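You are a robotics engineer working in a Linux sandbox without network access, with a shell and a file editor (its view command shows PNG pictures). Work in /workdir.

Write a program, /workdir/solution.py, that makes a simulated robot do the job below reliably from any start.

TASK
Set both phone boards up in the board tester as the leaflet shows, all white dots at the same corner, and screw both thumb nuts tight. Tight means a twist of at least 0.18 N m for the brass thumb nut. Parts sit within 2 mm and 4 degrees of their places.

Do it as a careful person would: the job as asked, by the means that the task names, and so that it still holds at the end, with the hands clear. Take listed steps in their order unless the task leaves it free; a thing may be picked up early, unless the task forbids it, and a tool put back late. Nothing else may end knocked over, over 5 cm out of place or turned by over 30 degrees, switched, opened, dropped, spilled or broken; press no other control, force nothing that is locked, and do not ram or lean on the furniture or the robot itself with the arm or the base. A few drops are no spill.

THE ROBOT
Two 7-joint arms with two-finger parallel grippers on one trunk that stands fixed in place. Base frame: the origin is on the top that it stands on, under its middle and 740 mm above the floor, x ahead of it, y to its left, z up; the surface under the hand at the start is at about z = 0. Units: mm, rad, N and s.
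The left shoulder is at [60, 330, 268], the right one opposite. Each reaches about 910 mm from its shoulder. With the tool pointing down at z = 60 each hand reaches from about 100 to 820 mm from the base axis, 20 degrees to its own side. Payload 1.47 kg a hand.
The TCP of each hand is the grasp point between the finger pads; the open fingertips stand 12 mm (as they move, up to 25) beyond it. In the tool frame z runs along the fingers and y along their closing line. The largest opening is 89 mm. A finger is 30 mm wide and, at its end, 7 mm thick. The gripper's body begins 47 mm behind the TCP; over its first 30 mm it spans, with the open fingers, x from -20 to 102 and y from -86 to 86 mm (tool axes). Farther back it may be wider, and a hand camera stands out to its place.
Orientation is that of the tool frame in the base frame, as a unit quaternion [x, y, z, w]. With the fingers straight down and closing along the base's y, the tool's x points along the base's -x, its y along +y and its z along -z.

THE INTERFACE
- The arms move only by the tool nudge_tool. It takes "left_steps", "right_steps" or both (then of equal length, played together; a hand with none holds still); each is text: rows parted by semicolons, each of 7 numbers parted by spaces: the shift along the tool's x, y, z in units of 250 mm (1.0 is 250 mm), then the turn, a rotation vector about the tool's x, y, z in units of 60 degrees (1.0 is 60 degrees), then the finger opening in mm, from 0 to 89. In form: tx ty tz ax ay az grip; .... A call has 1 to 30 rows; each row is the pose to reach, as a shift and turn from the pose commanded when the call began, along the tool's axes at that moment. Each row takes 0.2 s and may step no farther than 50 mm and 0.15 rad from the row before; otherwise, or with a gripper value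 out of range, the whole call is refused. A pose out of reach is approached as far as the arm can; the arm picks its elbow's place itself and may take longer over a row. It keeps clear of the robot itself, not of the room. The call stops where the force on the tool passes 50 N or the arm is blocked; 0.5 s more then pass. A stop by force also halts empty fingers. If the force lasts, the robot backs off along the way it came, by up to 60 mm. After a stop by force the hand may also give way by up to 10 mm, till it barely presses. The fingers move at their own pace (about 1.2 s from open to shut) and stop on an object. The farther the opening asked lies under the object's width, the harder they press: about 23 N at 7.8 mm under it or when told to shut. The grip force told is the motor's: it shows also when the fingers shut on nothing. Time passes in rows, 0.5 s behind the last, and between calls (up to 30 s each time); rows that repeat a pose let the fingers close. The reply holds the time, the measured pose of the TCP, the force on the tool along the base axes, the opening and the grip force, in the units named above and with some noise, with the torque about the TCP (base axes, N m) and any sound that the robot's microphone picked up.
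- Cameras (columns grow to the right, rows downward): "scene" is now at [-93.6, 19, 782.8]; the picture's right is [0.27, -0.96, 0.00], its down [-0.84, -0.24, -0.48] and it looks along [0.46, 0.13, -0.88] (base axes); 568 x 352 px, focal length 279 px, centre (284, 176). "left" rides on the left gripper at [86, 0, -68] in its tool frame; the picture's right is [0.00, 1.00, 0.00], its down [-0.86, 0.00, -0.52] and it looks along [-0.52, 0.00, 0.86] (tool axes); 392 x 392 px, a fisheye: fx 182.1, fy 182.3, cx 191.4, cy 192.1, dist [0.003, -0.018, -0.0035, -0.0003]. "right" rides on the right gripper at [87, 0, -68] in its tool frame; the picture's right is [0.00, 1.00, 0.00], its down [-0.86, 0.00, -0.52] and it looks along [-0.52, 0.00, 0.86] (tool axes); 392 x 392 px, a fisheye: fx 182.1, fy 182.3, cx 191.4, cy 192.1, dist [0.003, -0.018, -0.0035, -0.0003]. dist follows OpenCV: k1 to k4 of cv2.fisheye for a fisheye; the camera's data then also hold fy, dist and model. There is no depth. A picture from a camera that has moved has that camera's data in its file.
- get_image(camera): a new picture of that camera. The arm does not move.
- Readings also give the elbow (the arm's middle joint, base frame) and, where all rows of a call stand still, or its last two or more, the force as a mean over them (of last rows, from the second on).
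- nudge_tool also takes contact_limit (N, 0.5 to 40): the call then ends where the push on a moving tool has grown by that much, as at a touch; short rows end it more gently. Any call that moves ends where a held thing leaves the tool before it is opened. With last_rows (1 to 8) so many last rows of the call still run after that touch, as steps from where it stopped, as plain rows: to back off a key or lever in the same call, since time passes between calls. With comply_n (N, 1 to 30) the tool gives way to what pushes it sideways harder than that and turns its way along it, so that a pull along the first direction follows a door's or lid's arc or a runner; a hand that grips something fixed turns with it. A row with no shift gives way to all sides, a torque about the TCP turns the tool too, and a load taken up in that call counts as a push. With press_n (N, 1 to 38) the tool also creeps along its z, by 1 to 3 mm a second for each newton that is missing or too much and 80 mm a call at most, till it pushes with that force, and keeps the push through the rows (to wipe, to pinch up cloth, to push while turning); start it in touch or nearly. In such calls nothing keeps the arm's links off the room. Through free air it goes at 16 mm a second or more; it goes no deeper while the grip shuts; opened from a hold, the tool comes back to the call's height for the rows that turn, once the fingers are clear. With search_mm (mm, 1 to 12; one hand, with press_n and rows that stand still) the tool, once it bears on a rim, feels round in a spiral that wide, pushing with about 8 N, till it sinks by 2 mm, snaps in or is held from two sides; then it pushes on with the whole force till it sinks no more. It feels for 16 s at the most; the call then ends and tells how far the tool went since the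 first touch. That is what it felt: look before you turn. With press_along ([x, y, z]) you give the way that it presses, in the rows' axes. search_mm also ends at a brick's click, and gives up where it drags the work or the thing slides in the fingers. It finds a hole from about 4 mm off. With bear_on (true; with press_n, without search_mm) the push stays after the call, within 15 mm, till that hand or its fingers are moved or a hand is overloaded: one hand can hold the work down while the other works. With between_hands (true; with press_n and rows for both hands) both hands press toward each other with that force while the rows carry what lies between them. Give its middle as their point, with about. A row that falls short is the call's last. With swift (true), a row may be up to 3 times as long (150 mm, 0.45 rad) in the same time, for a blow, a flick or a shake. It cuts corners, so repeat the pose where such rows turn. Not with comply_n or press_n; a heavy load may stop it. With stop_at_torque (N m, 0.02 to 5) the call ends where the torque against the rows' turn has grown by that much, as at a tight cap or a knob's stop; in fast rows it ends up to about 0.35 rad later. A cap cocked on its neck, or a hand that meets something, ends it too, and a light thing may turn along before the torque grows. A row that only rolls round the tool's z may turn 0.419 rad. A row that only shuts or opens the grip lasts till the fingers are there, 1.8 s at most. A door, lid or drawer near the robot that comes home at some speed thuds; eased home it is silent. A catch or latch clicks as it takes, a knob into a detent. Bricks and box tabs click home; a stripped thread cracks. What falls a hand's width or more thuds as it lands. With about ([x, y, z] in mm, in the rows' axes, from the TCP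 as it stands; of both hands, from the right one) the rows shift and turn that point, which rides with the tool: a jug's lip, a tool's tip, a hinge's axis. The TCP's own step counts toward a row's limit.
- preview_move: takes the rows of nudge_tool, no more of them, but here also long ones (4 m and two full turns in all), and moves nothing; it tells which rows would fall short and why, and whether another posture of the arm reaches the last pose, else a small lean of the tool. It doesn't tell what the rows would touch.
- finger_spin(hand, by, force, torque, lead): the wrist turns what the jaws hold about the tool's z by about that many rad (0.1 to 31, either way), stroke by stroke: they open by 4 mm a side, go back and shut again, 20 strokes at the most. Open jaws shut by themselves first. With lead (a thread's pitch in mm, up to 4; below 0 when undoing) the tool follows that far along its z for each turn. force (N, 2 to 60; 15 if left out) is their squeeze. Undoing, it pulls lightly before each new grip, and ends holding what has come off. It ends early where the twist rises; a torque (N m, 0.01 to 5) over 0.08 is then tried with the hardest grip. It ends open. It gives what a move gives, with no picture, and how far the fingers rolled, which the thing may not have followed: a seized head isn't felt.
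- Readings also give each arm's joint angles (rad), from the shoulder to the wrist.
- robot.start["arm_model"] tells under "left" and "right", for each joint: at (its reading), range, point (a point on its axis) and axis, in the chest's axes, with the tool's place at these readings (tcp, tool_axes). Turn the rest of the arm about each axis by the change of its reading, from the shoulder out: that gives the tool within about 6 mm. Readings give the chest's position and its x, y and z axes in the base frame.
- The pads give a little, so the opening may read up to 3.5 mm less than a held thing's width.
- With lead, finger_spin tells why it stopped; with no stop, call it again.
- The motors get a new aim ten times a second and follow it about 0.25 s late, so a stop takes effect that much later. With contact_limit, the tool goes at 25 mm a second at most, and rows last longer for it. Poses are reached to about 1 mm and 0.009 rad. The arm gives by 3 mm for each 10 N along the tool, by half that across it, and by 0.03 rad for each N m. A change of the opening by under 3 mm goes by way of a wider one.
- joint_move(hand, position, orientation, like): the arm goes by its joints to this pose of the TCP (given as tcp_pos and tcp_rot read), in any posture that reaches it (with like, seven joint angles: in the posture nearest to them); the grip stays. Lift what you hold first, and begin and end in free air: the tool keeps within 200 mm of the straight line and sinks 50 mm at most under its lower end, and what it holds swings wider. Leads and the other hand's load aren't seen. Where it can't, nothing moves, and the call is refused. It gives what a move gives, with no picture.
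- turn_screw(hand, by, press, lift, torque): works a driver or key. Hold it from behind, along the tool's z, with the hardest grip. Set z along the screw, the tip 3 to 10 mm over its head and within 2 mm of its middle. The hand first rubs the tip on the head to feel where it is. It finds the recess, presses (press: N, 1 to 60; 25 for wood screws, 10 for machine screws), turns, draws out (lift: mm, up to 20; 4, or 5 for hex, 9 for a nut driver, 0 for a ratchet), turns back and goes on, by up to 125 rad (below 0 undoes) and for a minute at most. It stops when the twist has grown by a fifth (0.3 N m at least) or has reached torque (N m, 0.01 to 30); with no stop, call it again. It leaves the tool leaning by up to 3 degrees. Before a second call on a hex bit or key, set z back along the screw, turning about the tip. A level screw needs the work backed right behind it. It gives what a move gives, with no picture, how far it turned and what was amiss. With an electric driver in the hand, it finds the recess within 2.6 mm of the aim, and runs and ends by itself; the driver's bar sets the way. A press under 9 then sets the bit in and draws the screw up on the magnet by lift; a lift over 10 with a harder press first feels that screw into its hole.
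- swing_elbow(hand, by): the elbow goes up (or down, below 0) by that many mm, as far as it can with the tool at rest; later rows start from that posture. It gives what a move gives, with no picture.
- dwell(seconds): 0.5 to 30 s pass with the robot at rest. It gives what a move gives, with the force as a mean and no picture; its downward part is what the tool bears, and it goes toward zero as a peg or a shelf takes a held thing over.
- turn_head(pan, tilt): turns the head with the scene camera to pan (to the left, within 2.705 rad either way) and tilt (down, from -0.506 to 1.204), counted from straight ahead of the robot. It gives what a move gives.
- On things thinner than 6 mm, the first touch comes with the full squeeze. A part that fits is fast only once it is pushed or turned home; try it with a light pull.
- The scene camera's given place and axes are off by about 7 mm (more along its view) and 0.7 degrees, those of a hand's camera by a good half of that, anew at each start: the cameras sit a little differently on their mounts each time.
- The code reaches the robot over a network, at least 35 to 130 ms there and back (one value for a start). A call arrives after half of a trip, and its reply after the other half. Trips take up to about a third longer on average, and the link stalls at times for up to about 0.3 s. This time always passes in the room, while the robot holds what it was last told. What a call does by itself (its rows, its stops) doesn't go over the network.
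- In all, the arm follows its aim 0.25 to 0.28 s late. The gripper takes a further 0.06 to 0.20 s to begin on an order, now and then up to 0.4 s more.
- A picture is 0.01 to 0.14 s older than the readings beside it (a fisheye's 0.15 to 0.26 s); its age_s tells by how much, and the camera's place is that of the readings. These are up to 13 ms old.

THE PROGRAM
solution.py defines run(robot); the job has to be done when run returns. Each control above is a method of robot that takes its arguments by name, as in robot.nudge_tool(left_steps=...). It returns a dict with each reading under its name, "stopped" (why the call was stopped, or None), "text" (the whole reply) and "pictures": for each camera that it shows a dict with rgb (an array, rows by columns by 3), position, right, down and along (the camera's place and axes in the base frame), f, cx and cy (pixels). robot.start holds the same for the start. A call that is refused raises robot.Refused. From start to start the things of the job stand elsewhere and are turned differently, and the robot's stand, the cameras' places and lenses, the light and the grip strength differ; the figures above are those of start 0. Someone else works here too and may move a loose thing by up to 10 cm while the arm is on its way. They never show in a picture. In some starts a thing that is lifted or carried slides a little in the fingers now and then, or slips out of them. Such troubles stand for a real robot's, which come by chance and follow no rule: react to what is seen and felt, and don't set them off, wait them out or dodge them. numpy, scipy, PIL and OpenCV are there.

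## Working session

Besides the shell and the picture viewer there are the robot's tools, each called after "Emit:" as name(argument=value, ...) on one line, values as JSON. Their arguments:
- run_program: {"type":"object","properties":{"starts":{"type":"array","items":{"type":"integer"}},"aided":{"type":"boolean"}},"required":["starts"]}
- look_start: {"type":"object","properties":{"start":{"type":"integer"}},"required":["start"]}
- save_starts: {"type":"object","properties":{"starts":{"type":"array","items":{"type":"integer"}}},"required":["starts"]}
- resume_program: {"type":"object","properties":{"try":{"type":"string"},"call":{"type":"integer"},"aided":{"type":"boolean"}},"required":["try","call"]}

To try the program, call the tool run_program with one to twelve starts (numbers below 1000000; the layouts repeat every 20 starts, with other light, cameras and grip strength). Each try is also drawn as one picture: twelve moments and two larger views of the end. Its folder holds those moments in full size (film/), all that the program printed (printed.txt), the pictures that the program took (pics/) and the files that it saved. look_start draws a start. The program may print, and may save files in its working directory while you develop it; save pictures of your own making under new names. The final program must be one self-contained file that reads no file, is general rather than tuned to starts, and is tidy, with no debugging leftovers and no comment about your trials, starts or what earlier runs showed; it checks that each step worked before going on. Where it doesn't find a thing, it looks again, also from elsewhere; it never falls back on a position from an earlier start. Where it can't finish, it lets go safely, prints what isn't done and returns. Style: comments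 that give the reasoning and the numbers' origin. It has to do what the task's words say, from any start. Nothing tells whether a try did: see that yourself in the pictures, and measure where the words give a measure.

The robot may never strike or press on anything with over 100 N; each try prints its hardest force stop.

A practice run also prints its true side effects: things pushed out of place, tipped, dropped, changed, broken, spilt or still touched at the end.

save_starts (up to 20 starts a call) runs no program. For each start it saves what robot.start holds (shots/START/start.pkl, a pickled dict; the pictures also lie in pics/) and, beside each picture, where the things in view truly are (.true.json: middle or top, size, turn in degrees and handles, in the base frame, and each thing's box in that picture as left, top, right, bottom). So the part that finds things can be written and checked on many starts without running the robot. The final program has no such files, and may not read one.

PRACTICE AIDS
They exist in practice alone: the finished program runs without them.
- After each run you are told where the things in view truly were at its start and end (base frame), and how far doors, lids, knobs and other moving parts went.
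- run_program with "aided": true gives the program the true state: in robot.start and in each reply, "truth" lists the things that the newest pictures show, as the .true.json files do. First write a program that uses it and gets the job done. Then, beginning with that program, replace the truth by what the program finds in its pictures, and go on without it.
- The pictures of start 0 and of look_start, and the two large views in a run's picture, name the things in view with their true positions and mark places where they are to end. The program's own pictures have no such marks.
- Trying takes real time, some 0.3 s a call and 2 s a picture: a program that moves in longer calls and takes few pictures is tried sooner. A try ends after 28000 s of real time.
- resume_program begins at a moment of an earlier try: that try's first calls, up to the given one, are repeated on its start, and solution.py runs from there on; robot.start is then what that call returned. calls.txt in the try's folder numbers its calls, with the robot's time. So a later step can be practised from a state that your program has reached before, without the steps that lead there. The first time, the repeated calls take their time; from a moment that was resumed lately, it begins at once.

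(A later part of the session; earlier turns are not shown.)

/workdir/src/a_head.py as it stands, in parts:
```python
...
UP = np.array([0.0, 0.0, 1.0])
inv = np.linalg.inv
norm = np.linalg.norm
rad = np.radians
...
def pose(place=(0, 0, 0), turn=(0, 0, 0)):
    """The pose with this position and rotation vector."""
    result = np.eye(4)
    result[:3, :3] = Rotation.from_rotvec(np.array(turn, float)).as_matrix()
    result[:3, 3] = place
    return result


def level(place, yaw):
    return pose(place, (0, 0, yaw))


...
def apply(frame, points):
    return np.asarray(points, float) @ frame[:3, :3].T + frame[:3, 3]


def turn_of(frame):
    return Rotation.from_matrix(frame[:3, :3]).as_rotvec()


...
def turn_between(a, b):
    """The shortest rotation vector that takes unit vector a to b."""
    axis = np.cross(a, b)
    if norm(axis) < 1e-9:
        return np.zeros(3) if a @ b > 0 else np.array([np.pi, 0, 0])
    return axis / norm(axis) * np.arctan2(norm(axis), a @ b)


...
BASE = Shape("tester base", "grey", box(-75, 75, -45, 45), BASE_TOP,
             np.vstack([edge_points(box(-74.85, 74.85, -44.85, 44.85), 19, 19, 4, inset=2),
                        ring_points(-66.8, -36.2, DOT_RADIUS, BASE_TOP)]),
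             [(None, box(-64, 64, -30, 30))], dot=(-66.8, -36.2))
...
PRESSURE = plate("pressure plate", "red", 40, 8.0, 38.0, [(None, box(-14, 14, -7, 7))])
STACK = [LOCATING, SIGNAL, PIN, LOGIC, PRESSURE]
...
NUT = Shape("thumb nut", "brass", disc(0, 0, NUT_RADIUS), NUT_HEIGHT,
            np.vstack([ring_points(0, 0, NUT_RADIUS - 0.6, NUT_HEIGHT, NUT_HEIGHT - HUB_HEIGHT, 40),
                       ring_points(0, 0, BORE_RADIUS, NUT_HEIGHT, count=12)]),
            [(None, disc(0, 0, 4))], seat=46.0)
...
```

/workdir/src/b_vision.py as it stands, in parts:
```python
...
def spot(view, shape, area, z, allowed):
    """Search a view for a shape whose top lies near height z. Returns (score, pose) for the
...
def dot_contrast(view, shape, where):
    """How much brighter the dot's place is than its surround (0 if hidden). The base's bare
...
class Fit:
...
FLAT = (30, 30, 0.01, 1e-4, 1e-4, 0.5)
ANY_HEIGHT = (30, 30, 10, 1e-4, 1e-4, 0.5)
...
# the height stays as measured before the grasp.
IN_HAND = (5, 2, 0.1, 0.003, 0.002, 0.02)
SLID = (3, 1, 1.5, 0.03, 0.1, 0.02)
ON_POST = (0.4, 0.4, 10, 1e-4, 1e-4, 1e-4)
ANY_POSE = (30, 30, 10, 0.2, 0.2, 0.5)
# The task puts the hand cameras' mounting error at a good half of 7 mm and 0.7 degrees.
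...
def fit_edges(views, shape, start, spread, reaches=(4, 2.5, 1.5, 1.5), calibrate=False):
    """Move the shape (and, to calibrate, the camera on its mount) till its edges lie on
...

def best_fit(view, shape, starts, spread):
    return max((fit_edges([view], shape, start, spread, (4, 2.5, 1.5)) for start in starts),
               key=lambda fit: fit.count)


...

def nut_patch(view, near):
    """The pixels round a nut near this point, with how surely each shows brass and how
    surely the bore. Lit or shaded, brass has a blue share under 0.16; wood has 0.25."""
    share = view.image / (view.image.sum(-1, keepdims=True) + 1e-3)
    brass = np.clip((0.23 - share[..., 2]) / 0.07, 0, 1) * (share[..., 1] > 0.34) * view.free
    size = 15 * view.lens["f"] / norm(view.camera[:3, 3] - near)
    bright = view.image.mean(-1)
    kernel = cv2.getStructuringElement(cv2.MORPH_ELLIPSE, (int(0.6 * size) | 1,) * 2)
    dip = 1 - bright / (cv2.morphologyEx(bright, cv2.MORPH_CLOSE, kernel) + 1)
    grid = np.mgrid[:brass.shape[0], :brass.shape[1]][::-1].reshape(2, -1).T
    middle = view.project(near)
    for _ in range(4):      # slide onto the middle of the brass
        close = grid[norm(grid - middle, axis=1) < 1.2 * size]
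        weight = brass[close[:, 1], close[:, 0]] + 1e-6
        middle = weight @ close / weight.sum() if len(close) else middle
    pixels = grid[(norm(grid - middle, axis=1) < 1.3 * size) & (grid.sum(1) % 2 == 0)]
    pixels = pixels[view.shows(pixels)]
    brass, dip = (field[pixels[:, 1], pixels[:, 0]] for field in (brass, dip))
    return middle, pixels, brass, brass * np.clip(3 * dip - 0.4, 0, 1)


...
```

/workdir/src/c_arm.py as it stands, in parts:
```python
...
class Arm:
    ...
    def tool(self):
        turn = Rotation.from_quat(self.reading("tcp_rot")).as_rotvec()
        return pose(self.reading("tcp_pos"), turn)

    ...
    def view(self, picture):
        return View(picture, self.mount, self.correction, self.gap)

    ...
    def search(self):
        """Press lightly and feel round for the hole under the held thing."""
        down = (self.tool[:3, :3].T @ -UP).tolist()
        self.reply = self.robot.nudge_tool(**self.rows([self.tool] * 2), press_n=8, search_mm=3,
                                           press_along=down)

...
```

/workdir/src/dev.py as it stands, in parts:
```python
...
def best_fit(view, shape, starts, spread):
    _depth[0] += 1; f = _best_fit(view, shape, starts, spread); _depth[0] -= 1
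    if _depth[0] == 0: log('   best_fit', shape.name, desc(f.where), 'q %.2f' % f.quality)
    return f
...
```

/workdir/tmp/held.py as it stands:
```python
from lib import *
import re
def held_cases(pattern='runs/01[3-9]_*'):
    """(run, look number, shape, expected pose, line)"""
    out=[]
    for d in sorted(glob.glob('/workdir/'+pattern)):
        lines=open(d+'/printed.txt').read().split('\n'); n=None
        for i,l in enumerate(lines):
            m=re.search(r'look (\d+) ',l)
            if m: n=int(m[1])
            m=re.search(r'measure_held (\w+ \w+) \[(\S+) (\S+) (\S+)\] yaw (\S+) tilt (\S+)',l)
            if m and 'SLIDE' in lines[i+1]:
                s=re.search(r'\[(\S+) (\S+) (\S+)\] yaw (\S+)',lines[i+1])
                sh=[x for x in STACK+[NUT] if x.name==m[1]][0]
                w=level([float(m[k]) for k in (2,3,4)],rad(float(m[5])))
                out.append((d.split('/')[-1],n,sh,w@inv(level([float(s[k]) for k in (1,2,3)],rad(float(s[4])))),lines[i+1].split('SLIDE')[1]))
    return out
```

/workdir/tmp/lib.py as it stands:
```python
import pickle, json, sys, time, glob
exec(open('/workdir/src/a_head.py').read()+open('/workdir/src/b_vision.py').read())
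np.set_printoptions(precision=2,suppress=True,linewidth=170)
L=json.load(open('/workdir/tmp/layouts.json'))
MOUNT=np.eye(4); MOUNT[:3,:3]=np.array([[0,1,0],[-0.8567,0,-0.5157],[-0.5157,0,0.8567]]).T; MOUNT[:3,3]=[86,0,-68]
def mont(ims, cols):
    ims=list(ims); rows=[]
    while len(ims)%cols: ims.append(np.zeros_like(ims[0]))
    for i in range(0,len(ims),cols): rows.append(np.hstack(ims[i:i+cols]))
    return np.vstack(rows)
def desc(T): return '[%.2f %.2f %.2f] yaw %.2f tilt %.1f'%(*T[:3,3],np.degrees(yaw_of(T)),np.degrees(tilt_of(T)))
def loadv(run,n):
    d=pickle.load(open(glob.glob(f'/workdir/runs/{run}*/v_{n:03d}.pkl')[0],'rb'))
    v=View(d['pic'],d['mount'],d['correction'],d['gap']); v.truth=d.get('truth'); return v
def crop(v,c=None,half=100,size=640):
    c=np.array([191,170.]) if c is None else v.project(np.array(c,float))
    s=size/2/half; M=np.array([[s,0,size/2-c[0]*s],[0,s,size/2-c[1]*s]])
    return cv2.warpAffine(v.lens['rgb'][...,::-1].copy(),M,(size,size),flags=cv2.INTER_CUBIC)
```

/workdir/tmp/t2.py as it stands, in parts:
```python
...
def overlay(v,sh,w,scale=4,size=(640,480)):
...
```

View /workdir/tmp/a.png

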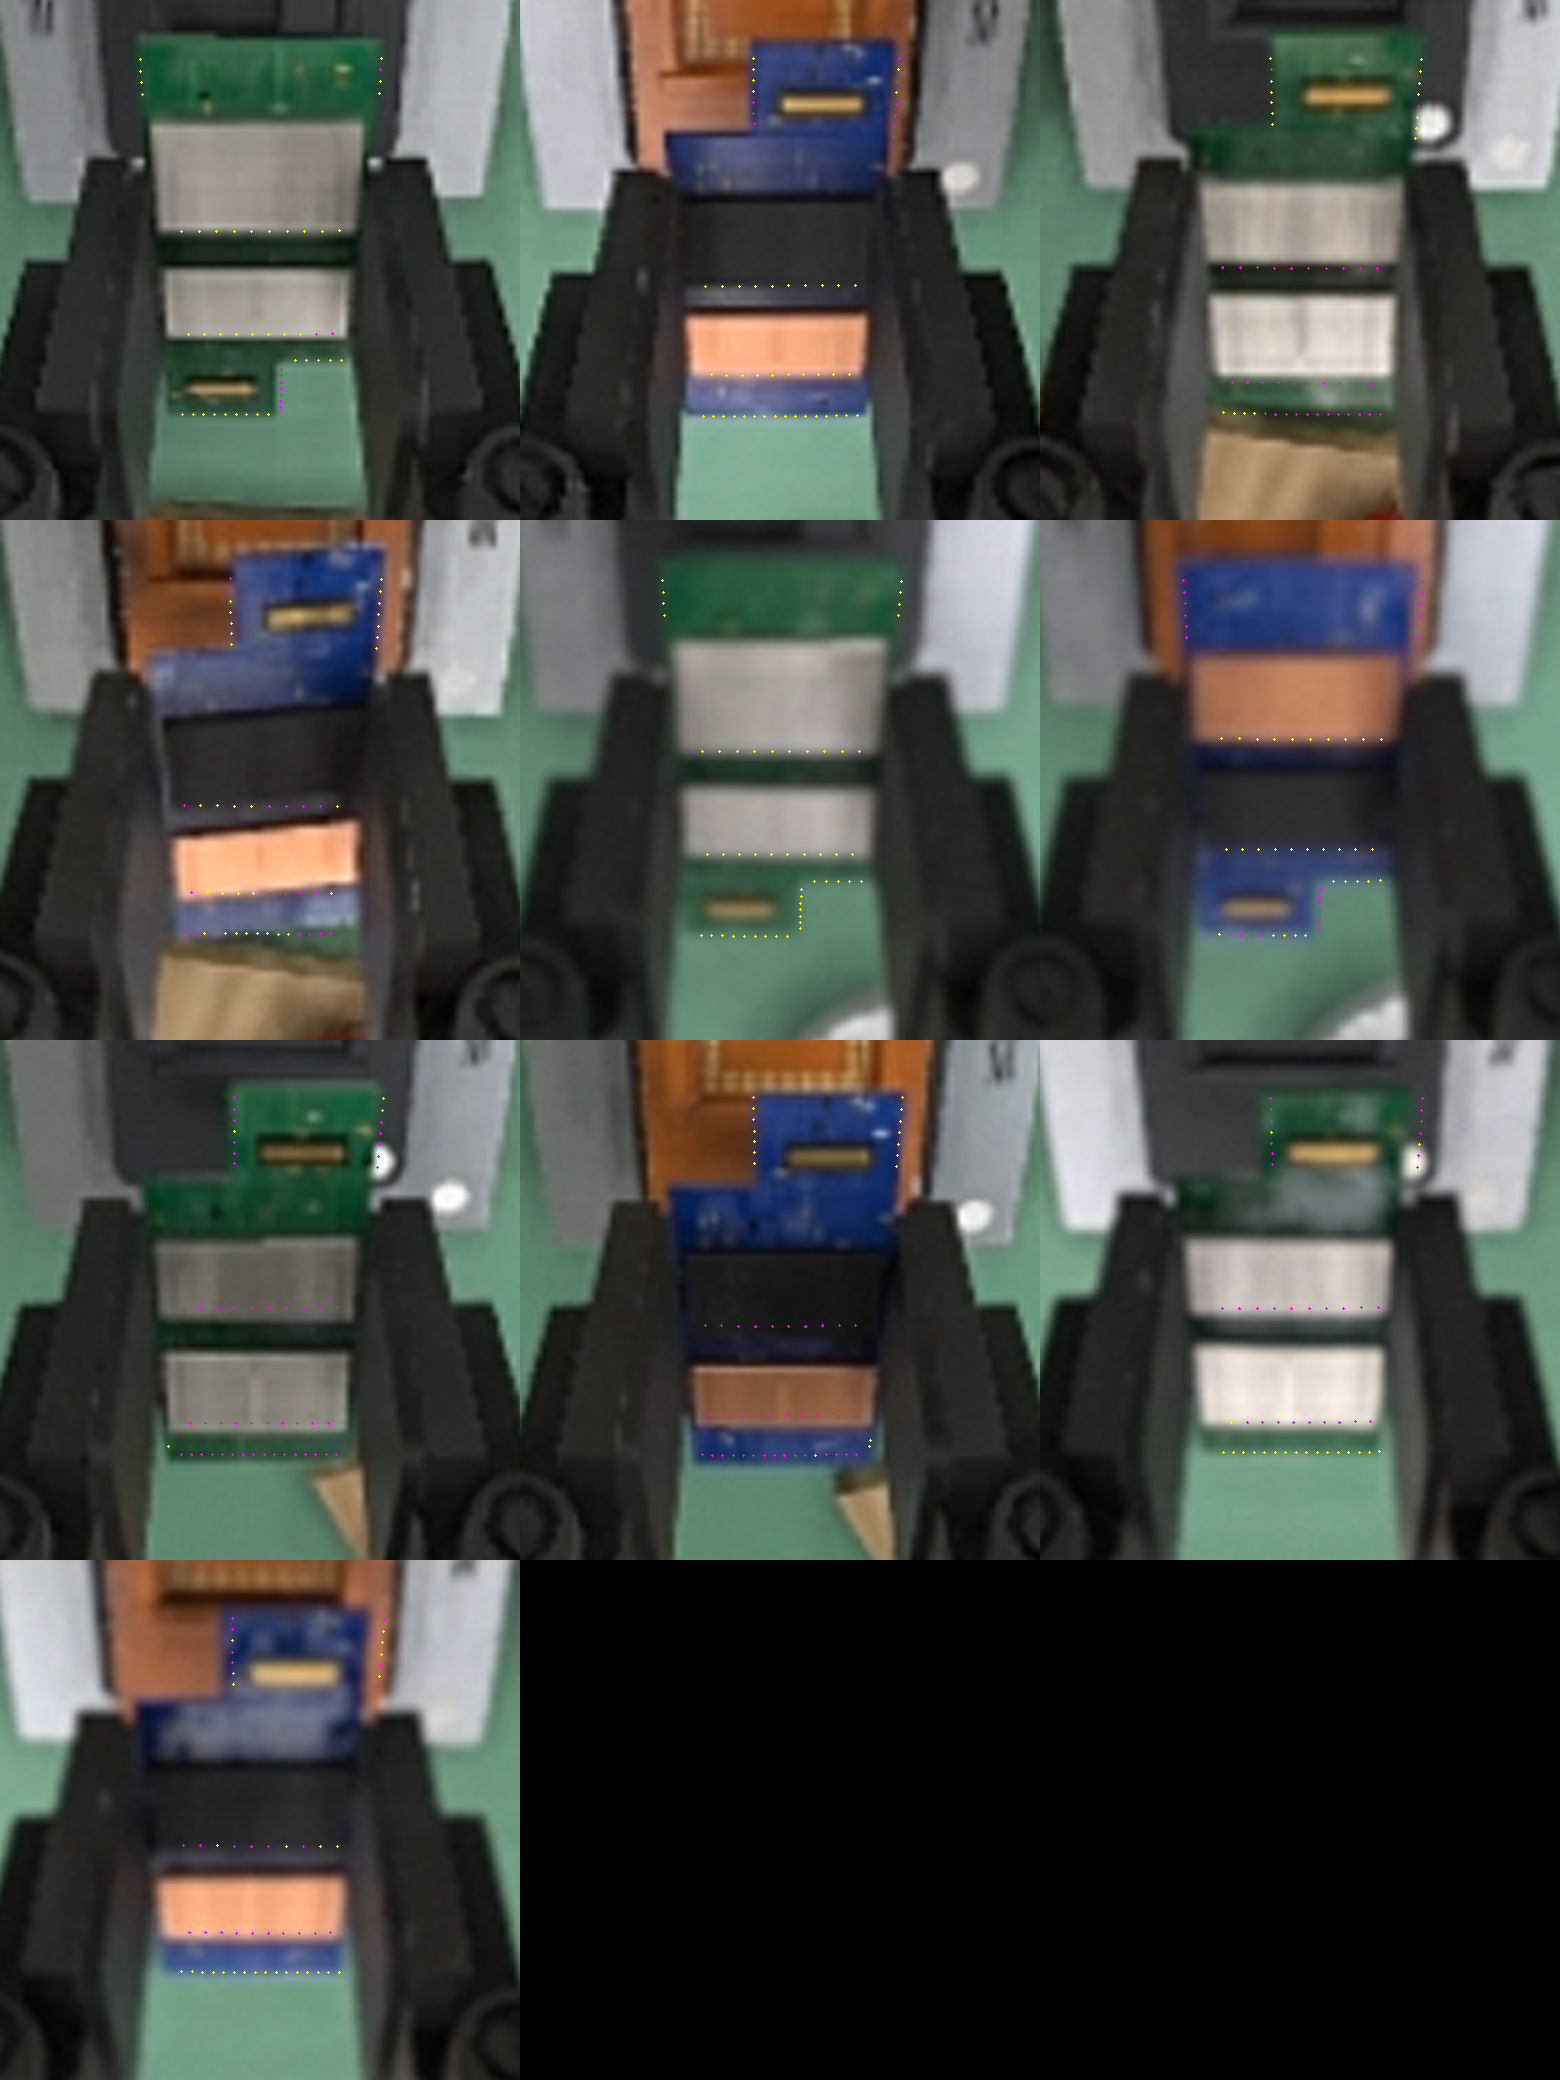

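```bash
cd /workdir && cat > tmp/t20.py <<'EOF'
from held import *
for run,n,sh,e,l in held_cases('runs/01[5-6]_*'):
    v=loadv(run,n); h=inv(v.tool)@e; c=h.copy(); c[1,3]=0
    if sh is not NUT: c[:3,:3]=pose(turn=turn_between(h[:3,1],np.array([0,np.sign(h[1,1]),0])))[:3,:3]@h[:3,:3]
    e2=v.tool@c
    f=best_fit(v,sh,[e2@pose((x,0,0)) for x in (0,-2,2)],(5,0.5,0.1,0.003,0.002,0.005))
    d=inv(v.tool)@f.where
    print(run,n,'%-15s'%sh.name,'pre y %.2f'%h[1,3],'| tool-frame dx %.2f y %.2f yaw %.2f q %.2f'%(d[0,3]-c[0,3],d[1,3],np.degrees(turn_of(inv(e2)@f.where)[2]),f.quality))
EOF
python3 tmp/t20.py; grep -h -E "BIAS|SLIDE|OFF" runs/013_start*/printed.txt | cut -c1-100
```

```text
015_start2 7 locating plate  pre y 0.16 | tool-frame dx 0.27 y -0.37 yaw -0.16 q 0.95
015_start2 10 signal board    pre y -0.14 | tool-frame dx -0.40 y -0.44 yaw -0.08 q 1.00
015_start2 14 pin plate       pre y -0.30 | tool-frame dx 0.17 y -0.41 yaw -0.06 q 0.92
015_start2 17 logic board     pre y 0.36 | tool-frame dx -0.15 y -0.45 yaw -0.09 q 1.00
015_start2 20 pressure plate  pre y 0.39 | tool-frame dx 0.16 y -0.39 yaw -0.21 q 0.93
015_start2 35 thumb nut       pre y 0.26 | tool-frame dx -0.64 y -0.29 yaw 0.00 q 1.00
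015_start2 40 thumb nut       pre y -0.43 | tool-frame dx -0.33 y -0.36 yaw 0.00 q 1.00
016_start17 6 locating plate  pre y -0.10 | tool-frame dx -0.44 y -0.20 yaw 0.18 q 0.98
016_start17 9 signal board    pre y 0.29 | tool-frame dx -2.19 y -0.24 yaw 0.04 q 0.98
016_start17 14 pin plate       pre y 0.54 | tool-frame dx -0.69 y -0.16 yaw 0.60 q 0.96
016_start17 17 logic board     pre y -0.55 | tool-frame dx -2.56 y -0.31 yaw 0.03 q 0.85
016_start17 42 pressure plate  pre y 0.09 | tool-frame dx -0.35 y -0.41 yaw 0.10 q 0.82
016_start17 52 pressure plate  pre y 0.27 | tool-frame dx -1.30 y -0.10 yaw 0.07 q 0.83
016_start7 7 locating plate  pre y -0.15 | tool-frame dx -1.31 y -0.86 yaw 0.00 q 0.94
016_start7 10 signal board    pre y 0.55 | tool-frame dx -1.26 y -1.06 yaw -0.19 q 0.92
016_start7 15 pin plate       pre y 0.24 | tool-frame dx -1.07 y -0.63 yaw 0.01 q 0.82
016_start7 18 logic board     pre y 0.46 | tool-frame dx -0.71 y -1.15 yaw -0.33 q 0.95
016_start7 23 pressure plate  pre y -0.14 | tool-frame dx 0.86 y -0.82 yaw 0.25 q 0.90
016_start7 27 thumb nut       pre y 0.64 | tool-frame dx -0.93 y -0.89 yaw 0.00 q 1.00
016_start7 32 thumb nut       pre y -0.05 | tool-frame dx -0.39 y -0.88 yaw -0.00 q 1.00
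  55.4 BIAS [-0.24 0.06 -0.02] yaw -0.05 tilt 0.2
  64.6 SLIDE [0.24 -0.88 -0.31] yaw -0.03 tilt 0.1
  97.1 OFF locating plate [-0.22 0.05 -0.00] yaw -0.36 tilt 0.0 q 0.91 | free [-0.18 0.07 -0.28] yaw
 123.9 BIAS [-0.31 -0.19 -0.00] yaw 0.23 tilt 0.1
 133.1 SLIDE [0.26 -0.54 -0.01] yaw -0.47 tilt 0.1
 147.1 OFF signal board [-0.34 -0.00 0.00] yaw -0.27 tilt 0.0 q 0.99 | free [-0.40 -0.01 0.20] yaw -
 173.3 BIAS [0.01 -0.75 -0.01] yaw -0.27 tilt 0.2
 182.4 SLIDE [0.08 -0.06 -0.01] yaw 0.32 tilt 0.1
 199.3 OFF pin plate [-0.13 -0.10 0.00] yaw -0.06 tilt 0.0 q 0.92 | free [-0.14 0.05 0.80] yaw -0.07
 222.4 BIAS [0.33 -0.92 0.00] yaw 0.47 tilt 0.6
 231.7 SLIDE [-0.33 0.57 -0.02] yaw -0.21 tilt 0.0
 254.7 OFF logic board [-0.05 0.29 0.00] yaw 0.11 tilt 0.0 q 0.95 | free [-2.73 0.55 7.18] yaw -0.14
 280.9 BIAS [0.01 -0.65 0.01] yaw -0.23 tilt 0.3
 290.2 SLIDE [0.27 -0.43 -0.38] yaw 0.17 tilt 0.2
 305.0 OFF pressure plate [-0.50 -0.46 0.00] yaw 0.14 tilt 0.0 q 0.86 | free [-0.52 0.07 4.92] yaw -
 330.9 BIAS [-0.78 -0.84 0.05] yaw -0.00 tilt 3.5
 336.7 SLIDE [-0.59 0.88 -0.17] yaw -0.00 tilt 0.1
  60.7 BIAS [0.06 1.46 0.79] yaw -0.32 tilt 0.0
  65.4 SLIDE [0.69 -1.24 -0.87] yaw 0.33 tilt 0.3
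  83.7 OFF locating plate [-0.34 0.35 -0.00] yaw -0.03 tilt 0.0 q 0.89 | free [-0.44 0.33 -0.72] yaw
 110.0 BIAS [0.00 0.18 0.01] yaw 0.10 tilt 1.5
 115.1 SLIDE [1.00 -0.26 0.02] yaw 0.03 tilt 0.2
 130.3 OFF signal board [0.09 0.24 -0.00] yaw -0.18 tilt 0.0 q 1.00 | free [0.09 0.26 0.37] yaw -0.2
 160.1 BIAS [0.25 0.11 0.04] yaw 0.02 tilt 0.1
 165.0 SLIDE [0.02 -0.00 -0.71] yaw -0.08 tilt 0.6
 181.8 OFF pin plate [-0.34 -0.20 0.00] yaw -0.07 tilt 0.0 q 0.86 | free [-0.41 -0.11 0.43] yaw -0.1
 208.6 BIAS [0.68 0.68 -0.08] yaw -0.49 tilt 5.9
 213.5 SLIDE [0.71 -0.55 0.01] yaw 0.74 tilt 7.2
 228.0 OFF logic board [0.27 0.08 0.00] yaw -0.17 tilt 0.0 q 0.89 | free [1.07 0.15 1.84] yaw -0.12 
 246.1 BIAS [0.20 0.56 0.25] yaw -0.11 tilt 0.1
 250.9 SLIDE [-0.05 -0.45 -0.94] yaw 0.04 tilt 0.5
 265.7 OFF pressure plate [-0.42 0.11 0.00] yaw -0.07 tilt 0.0 q 0.89 | free [-0.40 0.15 0.47] yaw -
 285.9 BIAS [-0.42 0.37 0.03] yaw -0.01 tilt 3.4
 291.9 SLIDE [0.97 -0.37 0.05] yaw 0.00 tilt 0.0
```

```bash
cd /workdir && awk '$1>690 && $1<940' runs/016_start7/printed.txt | grep -E "look|best_fit|tester base" | cut -c1-150 | head -12; cat > tmp/t21.py <<'EOF'
from lib import *
from t2 import overlay
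ims=[]
for n in (35,38):
    v=loadv('016_start7',n); f=fit_edges([v],BASE,level((416,70,0),rad(-22)),ANY_HEIGHT)
    for post in (48,):
        seat=f.where@pose((post,0,46))
        g=fit_edges([v],NUT,seat,FLAT); h=fit_edges([v],NUT,seat,ANY_HEIGHT); print(n,post,desc(inv(seat)@g.where),g.quality,desc(inv(seat)@h.where),h.quality)
        ims.append(overlay(v,NUT,g.where,size=(600,500)))
v=loadv('016_start17',43); f=fit_edges([v],BASE,level((336,132,0),rad(-118)),ANY_HEIGHT); g=fit_edges([v],PRESSURE,f.where@pose(38*UP),FLAT); print(desc(f.where),desc(g.where),g.quality)
ims.append(overlay(v,PRESSURE,g.where,size=(600,500)))
ims.append(overlay(v,BASE,f.where,size=(600,500)))
cv2.imwrite('tmp/a.png',mont(ims,2))
EOF
python3 tmp/t21.py
```

```text
 694.5 #457 look 33 left [396.9 14.7 104.6] yaw 33.9 lean [ 0.  -0.1] j7 81 elbow z 550
 694.5    fit_edges tester base [415.83 70.53 0.07] yaw -22.20 tilt 0.0 q 0.86 n 107 TRUE [416.0, 72.0] yaw -22.0 tilt 0 z [0.0, 58.0] 
 694.5    best_fit thumb nut [460.17 52.85 51.61] yaw -22.20 tilt 0.0 q 0.88
 776.1 #473 look 34 left [397.0 14.5 104.5] yaw 33.9 lean [-0.2 -0.1] j7 80 elbow z 551
 776.1    fit_edges tester base [415.78 70.35 0.01] yaw -22.17 tilt 0.0 q 0.85 n 105 TRUE [416.0, 72.0] yaw -22.0 tilt 0 z [0.0, 58.0] 
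 776.1    best_fit thumb nut [460.17 52.96 49.24] yaw -22.17 tilt 0.0 q 0.83
 807.9 #488 look 35 left [397.0 15.7 105.3] yaw 33.9 lean [-0.2  0. ] j7 81 elbow z 550
 807.9    fit_edges tester base [415.75 70.46 -0.07] yaw -22.16 tilt 0.0 q 0.85 n 105 TRUE [416.0, 72.0] yaw -22.0 tilt 0 z [0.0, 58.0] 
 807.9    best_fit thumb nut [460.18 53.06 49.86] yaw -22.16 tilt 0.0 q 0.83
 856.7 #505 look 36 left [397.4 15.0 103.1] yaw 33.9 lean [0.2 0. ] j7 80 elbow z 547
 856.7    fit_edges tester base [415.82 70.27 -0.01] yaw -22.21 tilt 0.0 q 0.85 n 105 TRUE [416.0, 72.0] yaw -22.0 tilt 0 z [0.0, 58.0] 
 856.7    best_fit thumb nut [460.01 52.43 48.58] yaw -22.21 tilt 0.0 q 0.73
35 48 [-0.43 0.45 0.00] yaw 0.00 tilt 0.0 0.4807692307692308 [-0.30 0.65 3.95] yaw -0.00 tilt 0.0 0.8269230769230769
38 48 [-0.40 0.49 0.00] yaw 0.00 tilt 0.0 0.6923076923076923 [-0.26 0.53 2.53] yaw 0.00 tilt 0.0 0.7884615384615384
[335.31 132.25 0.08] yaw -117.97 tilt 0.0 [335.38 132.56 38.08] yaw -118.46 tilt 0.0 0.6742424242424242
```

View /workdir/tmp/a.png

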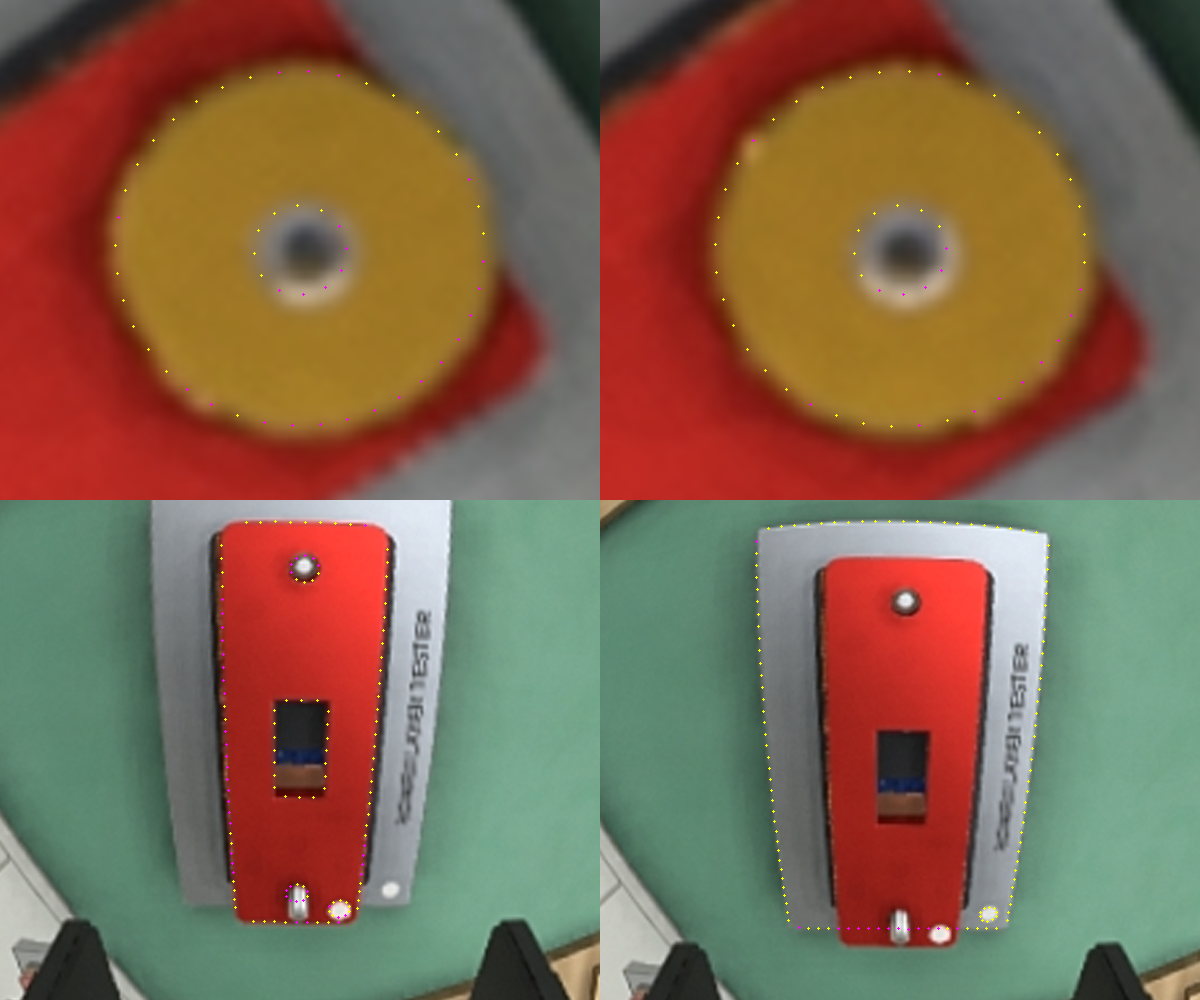

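```bash
cd /workdir && python3 - <<'EOF'
p='src/b_vision.py'; s=open(p).read()
old=s[s.index("def best_fit"):s.index("def nut_patch")]
new='''def best_fit(views, shape, starts, spread):
    return max((fit_edges(views, shape, start, spread, (4, 2.5, 1.5)) for start in starts),
               key=lambda fit: fit.quality * (fit.count > 20))


def turned_to_dot(view, shape, fit, spread):
    """The fit or its half turn, whichever has the dot in its place. A dot stands out by 0.3
    at least, and a bare corner by under 0.05."""
    if not shape.dot:
        return fit
    options = (fit.where, fit.where @ level((0, 0, 0), np.pi))
    contrasts = [dot_contrast(view, shape, option) for option in options]
    if max(contrasts) - max(min(contrasts), 0) < 0.15:
        return Fit(fit.where, 0.0, 0, np.eye(4))
    return fit_edges([view], shape, options[np.argmax(contrasts)], spread, (2, 1.5))


def measure(view, shape, rough):
    """The best fit near a rough pose: lying flat if that fits, else leaning on something."""
    flat = best_fit([view], shape, [rough @ pose((x, 0, 0)) for x in (0, -3, 3)], ANY_HEIGHT)
    flat = turned_to_dot(view, shape, flat, ANY_HEIGHT)
    if flat.quality > 0.93 or shape is BASE:
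        return flat
    leans = [flat.where @ pose(turn=(x, y, 0)) for x in (-0.25, 0, 0.25) for y in (-0.2, 0, 0.2)]
    leaning = turned_to_dot(view, shape, best_fit([view], shape, leans, ANY_POSE), ANY_POSE)
    return leaning if leaning.quality > flat.quality + 0.05 else flat


def measure_held(view, shape, expected):
    """The fit of a part in the hand, which may have slid or swung between the pads. A fit
    over 10 mm away has taken one chip's edge for the next one's."""
    def slid(x, z=0, swing=0):
        return view.tool @ pose((x, 0, z), (0, swing, 0)) @ inv(view.tool) @ expected

    fit = best_fit([view], shape, [slid(x) for x in (0, -2, 2)], IN_HAND)
    if fit.quality < 0.78:
        for start in [slid(x, z, swing) for x in (-7, -3.5, 0, 3.5, 7) for z in (0, 3)
                      for swing in (-0.15, 0, 0.15)]:
            other = fit_edges([view], shape, start, SLID, (3, 2, 1.5))
            near = norm(other.where[:3, 3] - expected[:3, 3]) < 10
            if near and other.quality > max(0.8, fit.quality + 0.05):
                fit = other
    return fit


'''
s=s.replace(old,new)
s=s.replace("IN_HAND = (5, 2, 0.1, 0.003, 0.002, 0.02)\nSLID = (3, 1, 1.5, 0.03, 0.1, 0.02)\nON_POST = (0.4, 0.4, 10, 1e-4, 1e-4, 1e-4)\n","IN_HAND = (5, 0.5, 0.1, 0.003, 0.002, 0.005)\nSLID = (3, 0.5, 1.5, 0.03, 0.1, 0.005)\n")
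open(p,'w').write(s)
EOF
cat > tmp/t22.py <<'EOF'
from lib import *
import re
def cases(run):
    n=None; seen=set()
    for l in open(f'runs/{run}/printed.txt'):
        m=re.search(r'look (\d+) ',l)
        if m: n=int(m[1])
        m=re.search(r'   measure (\w+ \w+) ',l)
        if m and n not in seen and 'base' not in m[1]:
            seen.add(n); yield n,[x for x in STACK if x.name==m[1]][0]
for run in sys.argv[1:]:
  for n,sh in cases(run):
    v=loadv(run,n); t=[t for t in v.truth if sh.name in t['name']]
    if not t: continue
    t=t[0]; x,y,z=t['centre']; t0=time.time()
    sp=spot(v,sh,(x-140,x+140,y-140,y+140),(17 if z<30 else 35)+sh.top,lambda P:True)
    f=measure(v,sh,sp[0][1]); h=apply(f.where,[(a,b,c) for a,b in sh.outline for c in (0,max(sh.top,2.7))])[:,2]
    print(run[4:],n,sh.name[:5],desc(f.where),'z %.1f..%.1f q %.2f n %d'%(h.min(),h.max(),f.quality,f.count),'| T',t['centre'][:2],t['yaw'],t['tilt'],t['foot_top_z'],'%.1fs'%(time.time()-t0))
EOF
python3 tmp/t22.py 016_start17 016_start7
```

```text
start17 5 locat [288.02 377.84 17.81] yaw -96.44 tilt 0.0 z 17.8..23.8 q 0.98 n 118 | T [287.0, 378.0] -97.0 0 [17.0, 26.0] 0.3s
start17 8 signa [362.99 -43.44 18.00] yaw -94.69 tilt 0.0 z 18.0..20.7 q 0.97 n 100 | T [362.0, -43.0] -95.0 0 [17.0, 20.0] 0.3s
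start17 10 signa [335.19 129.54 28.62] yaw -116.23 tilt 0.0 z 28.6..31.3 q 0.97 n 90 | T [335.0, 130.0] -116.0 4 [26.0, 33.0] 0.3s
start17 11 signa [334.72 129.55 29.94] yaw -116.48 tilt 3.8 z 27.7..34.7 q 0.94 n 78 | T [335.0, 131.0] -117.0 4 [26.0, 33.0] 0.6s
start17 13 pin p [372.37 367.71 17.89] yaw -96.48 tilt 0.0 z 17.9..23.9 q 0.97 n 111 | T [372.0, 368.0] -97.0 0 [17.0, 26.0] 0.2s
start17 16 logic [291.22 -37.19 18.29] yaw -94.81 tilt 0.0 z 18.3..21.0 q 1.00 n 107 | T [290.0, -36.0] -95.0 0 [17.0, 20.0] 0.5s
start17 19 press [203.43 388.27 17.78] yaw -96.58 tilt 0.0 z 17.8..25.8 q 0.98 n 130 | T [203.0, 388.0] -97.0 0 [17.0, 25.0] 0.2s
start17 20 press [223.09 388.57 15.65] yaw -95.06 tilt 16.0 z 9.8..29.2 q 1.00 n 100 | T [224.0, 388.0] -95.0 15 [9.0, 28.0] 0.5s
start17 21 press [223.19 388.09 15.28] yaw -94.96 tilt 15.2 z 9.5..28.8 q 1.00 n 100 | T [224.0, 388.0] -95.0 15 [9.0, 28.0] 0.5s
start17 26 press [222.94 389.00 15.57] yaw -95.01 tilt 14.8 z 9.9..29.0 q 0.99 n 99 | T [224.0, 388.0] -95.0 15 [9.0, 28.0] 0.5s
start17 27 press [223.19 388.69 15.26] yaw -94.89 tilt 15.0 z 9.7..28.6 q 0.97 n 128 | T [224.0, 388.0] -95.0 15 [9.0, 28.0] 0.4s
start17 28 press [222.91 388.97 15.58] yaw -94.97 tilt 15.2 z 9.7..29.2 q 1.00 n 100 | T [224.0, 388.0] -95.0 15 [9.0, 28.0] 0.4s
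start17 29 press [230.03 387.51 15.40] yaw -96.28 tilt 16.8 z 9.4..29.0 q 0.95 n 95 | T [231.0, 388.0] -97.0 17 [9.0, 28.0] 0.5s
start17 30 press [237.99 387.55 15.59] yaw -96.15 tilt 16.3 z 9.7..29.2 q 1.00 n 100 | T [239.0, 388.0] -96.0 16 [9.0, 28.0] 0.5s
start17 31 press [238.14 387.23 15.00] yaw -96.08 tilt 15.7 z 9.4..28.3 q 0.97 n 97 | T [239.0, 388.0] -96.0 16 [9.0, 28.0] 0.5s
start17 32 press [238.51 387.16 14.48] yaw -96.11 tilt 16.4 z 8.4..28.2 q 0.94 n 124 | T [239.0, 388.0] -96.0 16 [9.0, 28.0] 0.6s
start17 33 press [238.20 387.21 15.28] yaw -96.05 tilt 15.3 z 9.8..28.5 q 0.96 n 96 | T [239.0, 388.0] -96.0 16 [9.0, 28.0] 0.4s
start17 34 press [245.84 387.09 15.55] yaw -95.91 tilt 16.6 z 9.8..29.0 q 0.96 n 96 | T [247.0, 387.0] -96.0 17 [9.0, 28.0] 0.4s
start17 35 press [254.78 387.49 15.76] yaw -95.82 tilt 16.7 z 9.7..29.5 q 0.97 n 97 | T [256.0, 387.0] -96.0 16 [9.0, 28.0] 0.5s
start17 36 press [262.76 386.40 15.90] yaw -95.45 tilt 17.8 z 9.7..29.7 q 0.97 n 97 | T [264.0, 387.0] -96.0 18 [9.0, 29.0] 0.4s
start17 37 press [262.64 386.95 15.53] yaw -95.62 tilt 17.8 z 9.0..29.6 q 0.99 n 99 | T [264.0, 387.0] -96.0 18 [9.0, 29.0] 0.4s
start17 38 press [262.76 387.12 15.61] yaw -95.54 tilt 17.4 z 9.5..29.3 q 0.97 n 97 | T [264.0, 387.0] -96.0 18 [9.0, 29.0] 0.4s
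start17 39 press [269.87 387.38 16.20] yaw -95.63 tilt 18.8 z 9.7..30.3 q 0.97 n 97 | T [271.0, 387.0] -96.0 19 [9.0, 29.0] 0.5s
start17 40 press [270.29 386.52 16.17] yaw -95.53 tilt 19.2 z 9.4..30.5 q 0.99 n 99 | T [271.0, 387.0] -96.0 19 [9.0, 29.0] 0.4s
start17 41 press [270.20 386.47 15.74] yaw -95.65 tilt 19.9 z 8.5..30.5 q 0.97 n 128 | T [271.0, 387.0] -96.0 19 [9.0, 29.0] 0.4s
start17 44 press [335.43 132.54 39.84] yaw -118.13 tilt 0.0 z 39.8..47.8 q 0.84 n 111 | T [335.0, 133.0] -119.0 0 [38.0, 46.0] 0.5s
start17 46 press [335.56 132.33 39.80] yaw -118.24 tilt 0.0 z 39.8..47.8 q 0.84 n 111 | T [335.0, 133.0] -119.0 0 [38.0, 46.0] 0.5s
start17 47 logic [334.86 131.22 39.42] yaw -116.97 tilt 0.0 z 39.4..42.1 q 0.96 n 103 | T [335.0, 133.0] -118.0 0 [35.0, 38.0] 0.4s
start17 49 press [200.56 392.39 7.02] yaw -94.94 tilt 18.1 z 0.7..20.9 q 0.99 n 99 | T [199.0, 393.0] -95.0 18 [0.0, 20.0] 0.4s
start17 50 press [200.41 392.87 7.15] yaw -94.92 tilt 18.9 z -0.1..22.0 q 1.00 n 132 | T [199.0, 393.0] -95.0 18 [0.0, 20.0] 0.4s
start17 51 press [170.64 398.12 1.70] yaw 82.63 tilt 0.0 z 1.7..9.7 q 0.00 n 0 | T [170.0, 398.0] -98.0 180 [0.0, 8.0] 0.4s
start17 54 press [335.35 131.85 39.58] yaw 62.31 tilt 0.0 z 39.6..47.6 q 0.00 n 0 | T [335.0, 132.0] -118.0 180 [38.0, 46.0] 0.5s
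start17 56 press [335.23 131.78 39.37] yaw 62.26 tilt 0.0 z 39.4..47.4 q 0.00 n 0 | T [335.0, 132.0] -118.0 180 [38.0, 46.0] 0.5s
start17 57 logic [335.19 133.45 36.18] yaw -117.43 tilt 0.0 z 36.2..38.9 q 0.98 n 105 | T [335.0, 133.0] -118.0 0 [35.0, 38.0] 0.5s
start17 59 press [179.62 387.03 0.72] yaw 76.39 tilt 0.0 z 0.7..8.7 q 0.00 n 0 | T [179.0, 388.0] 76.0 180 [0.0, 8.0] 0.5s
start17 60 press [179.50 386.69 1.08] yaw 76.35 tilt 0.0 z 1.1..9.1 q 0.00 n 0 | T [179.0, 388.0] 76.0 180 [0.0, 8.0] 0.5s
start17 65 press [179.68 387.94 1.01] yaw 76.24 tilt 0.0 z 1.0..9.0 q 0.00 n 0 | T [179.0, 388.0] 76.0 180 [0.0, 8.0] 0.4s
start17 66 press [179.49 387.82 0.66] yaw 76.24 tilt 0.0 z 0.7..8.7 q 0.00 n 0 | T [179.0, 388.0] 76.0 180 [0.0, 8.0] 0.6s
start17 71 press [179.52 387.32 0.98] yaw 76.35 tilt 0.0 z 1.0..9.0 q 0.00 n 0 | T [179.0, 388.0] 76.0 180 [0.0, 8.0] 0.6s
start7 5 locat [258.30 282.15 16.38] yaw -100.51 tilt 0.0 z 16.4..22.4 q 0.93 n 112 | T [258.0, 283.0] -101.0 0 [17.0, 26.0] 0.3s
start7 6 locat [258.27 282.10 16.29] yaw -100.60 tilt 0.0 z 16.3..22.3 q 0.91 n 109 | T [258.0, 283.0] -101.0 0 [17.0, 26.0] 0.7s
start7 9 signa [386.54 -67.83 16.32] yaw -75.59 tilt 0.0 z 16.3..19.0 q 0.98 n 101 | T [386.0, -67.0] -76.0 0 [17.0, 20.0] 0.4s
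start7 11 signa [420.77 68.84 28.40] yaw -21.23 tilt 4.3 z 25.9..33.3 q 1.00 n 83 | T [420.0, 70.0] -21.0 4 [26.0, 33.0] 0.7s
start7 13 pin p [341.77 266.19 17.03] yaw -100.58 tilt 0.0 z 17.0..23.0 q 0.96 n 109 | T [342.0, 267.0] -101.0 0 [17.0, 26.0] 0.3s
start7 14 pin p [341.70 266.33 16.90] yaw -100.68 tilt 0.0 z 16.9..22.9 q 0.95 n 108 | T [342.0, 267.0] -101.0 0 [17.0, 26.0] 0.3s
start7 17 logic [316.95 -85.78 17.10] yaw -75.61 tilt 0.0 z 17.1..19.8 q 0.99 n 96 | T [317.0, -85.0] -76.0 0 [17.0, 20.0] 0.5s
start7 19 logic [414.96 69.43 34.34] yaw -21.34 tilt 8.4 z 29.5..41.9 q 0.82 n 80 | T [417.0, 73.0] -21.0 7 [35.0, 43.0] 0.9s
start7 20 logic [416.65 70.71 35.28] yaw -21.11 tilt 0.0 z 35.3..38.0 q 0.82 n 71 | T [416.0, 72.0] -21.0 0 [35.0, 38.0] 1.0s
start7 22 press [174.60 297.61 16.53] yaw -100.60 tilt 0.0 z 16.5..24.5 q 0.97 n 128 | T [175.0, 299.0] -101.0 0 [17.0, 25.0] 0.3s
```

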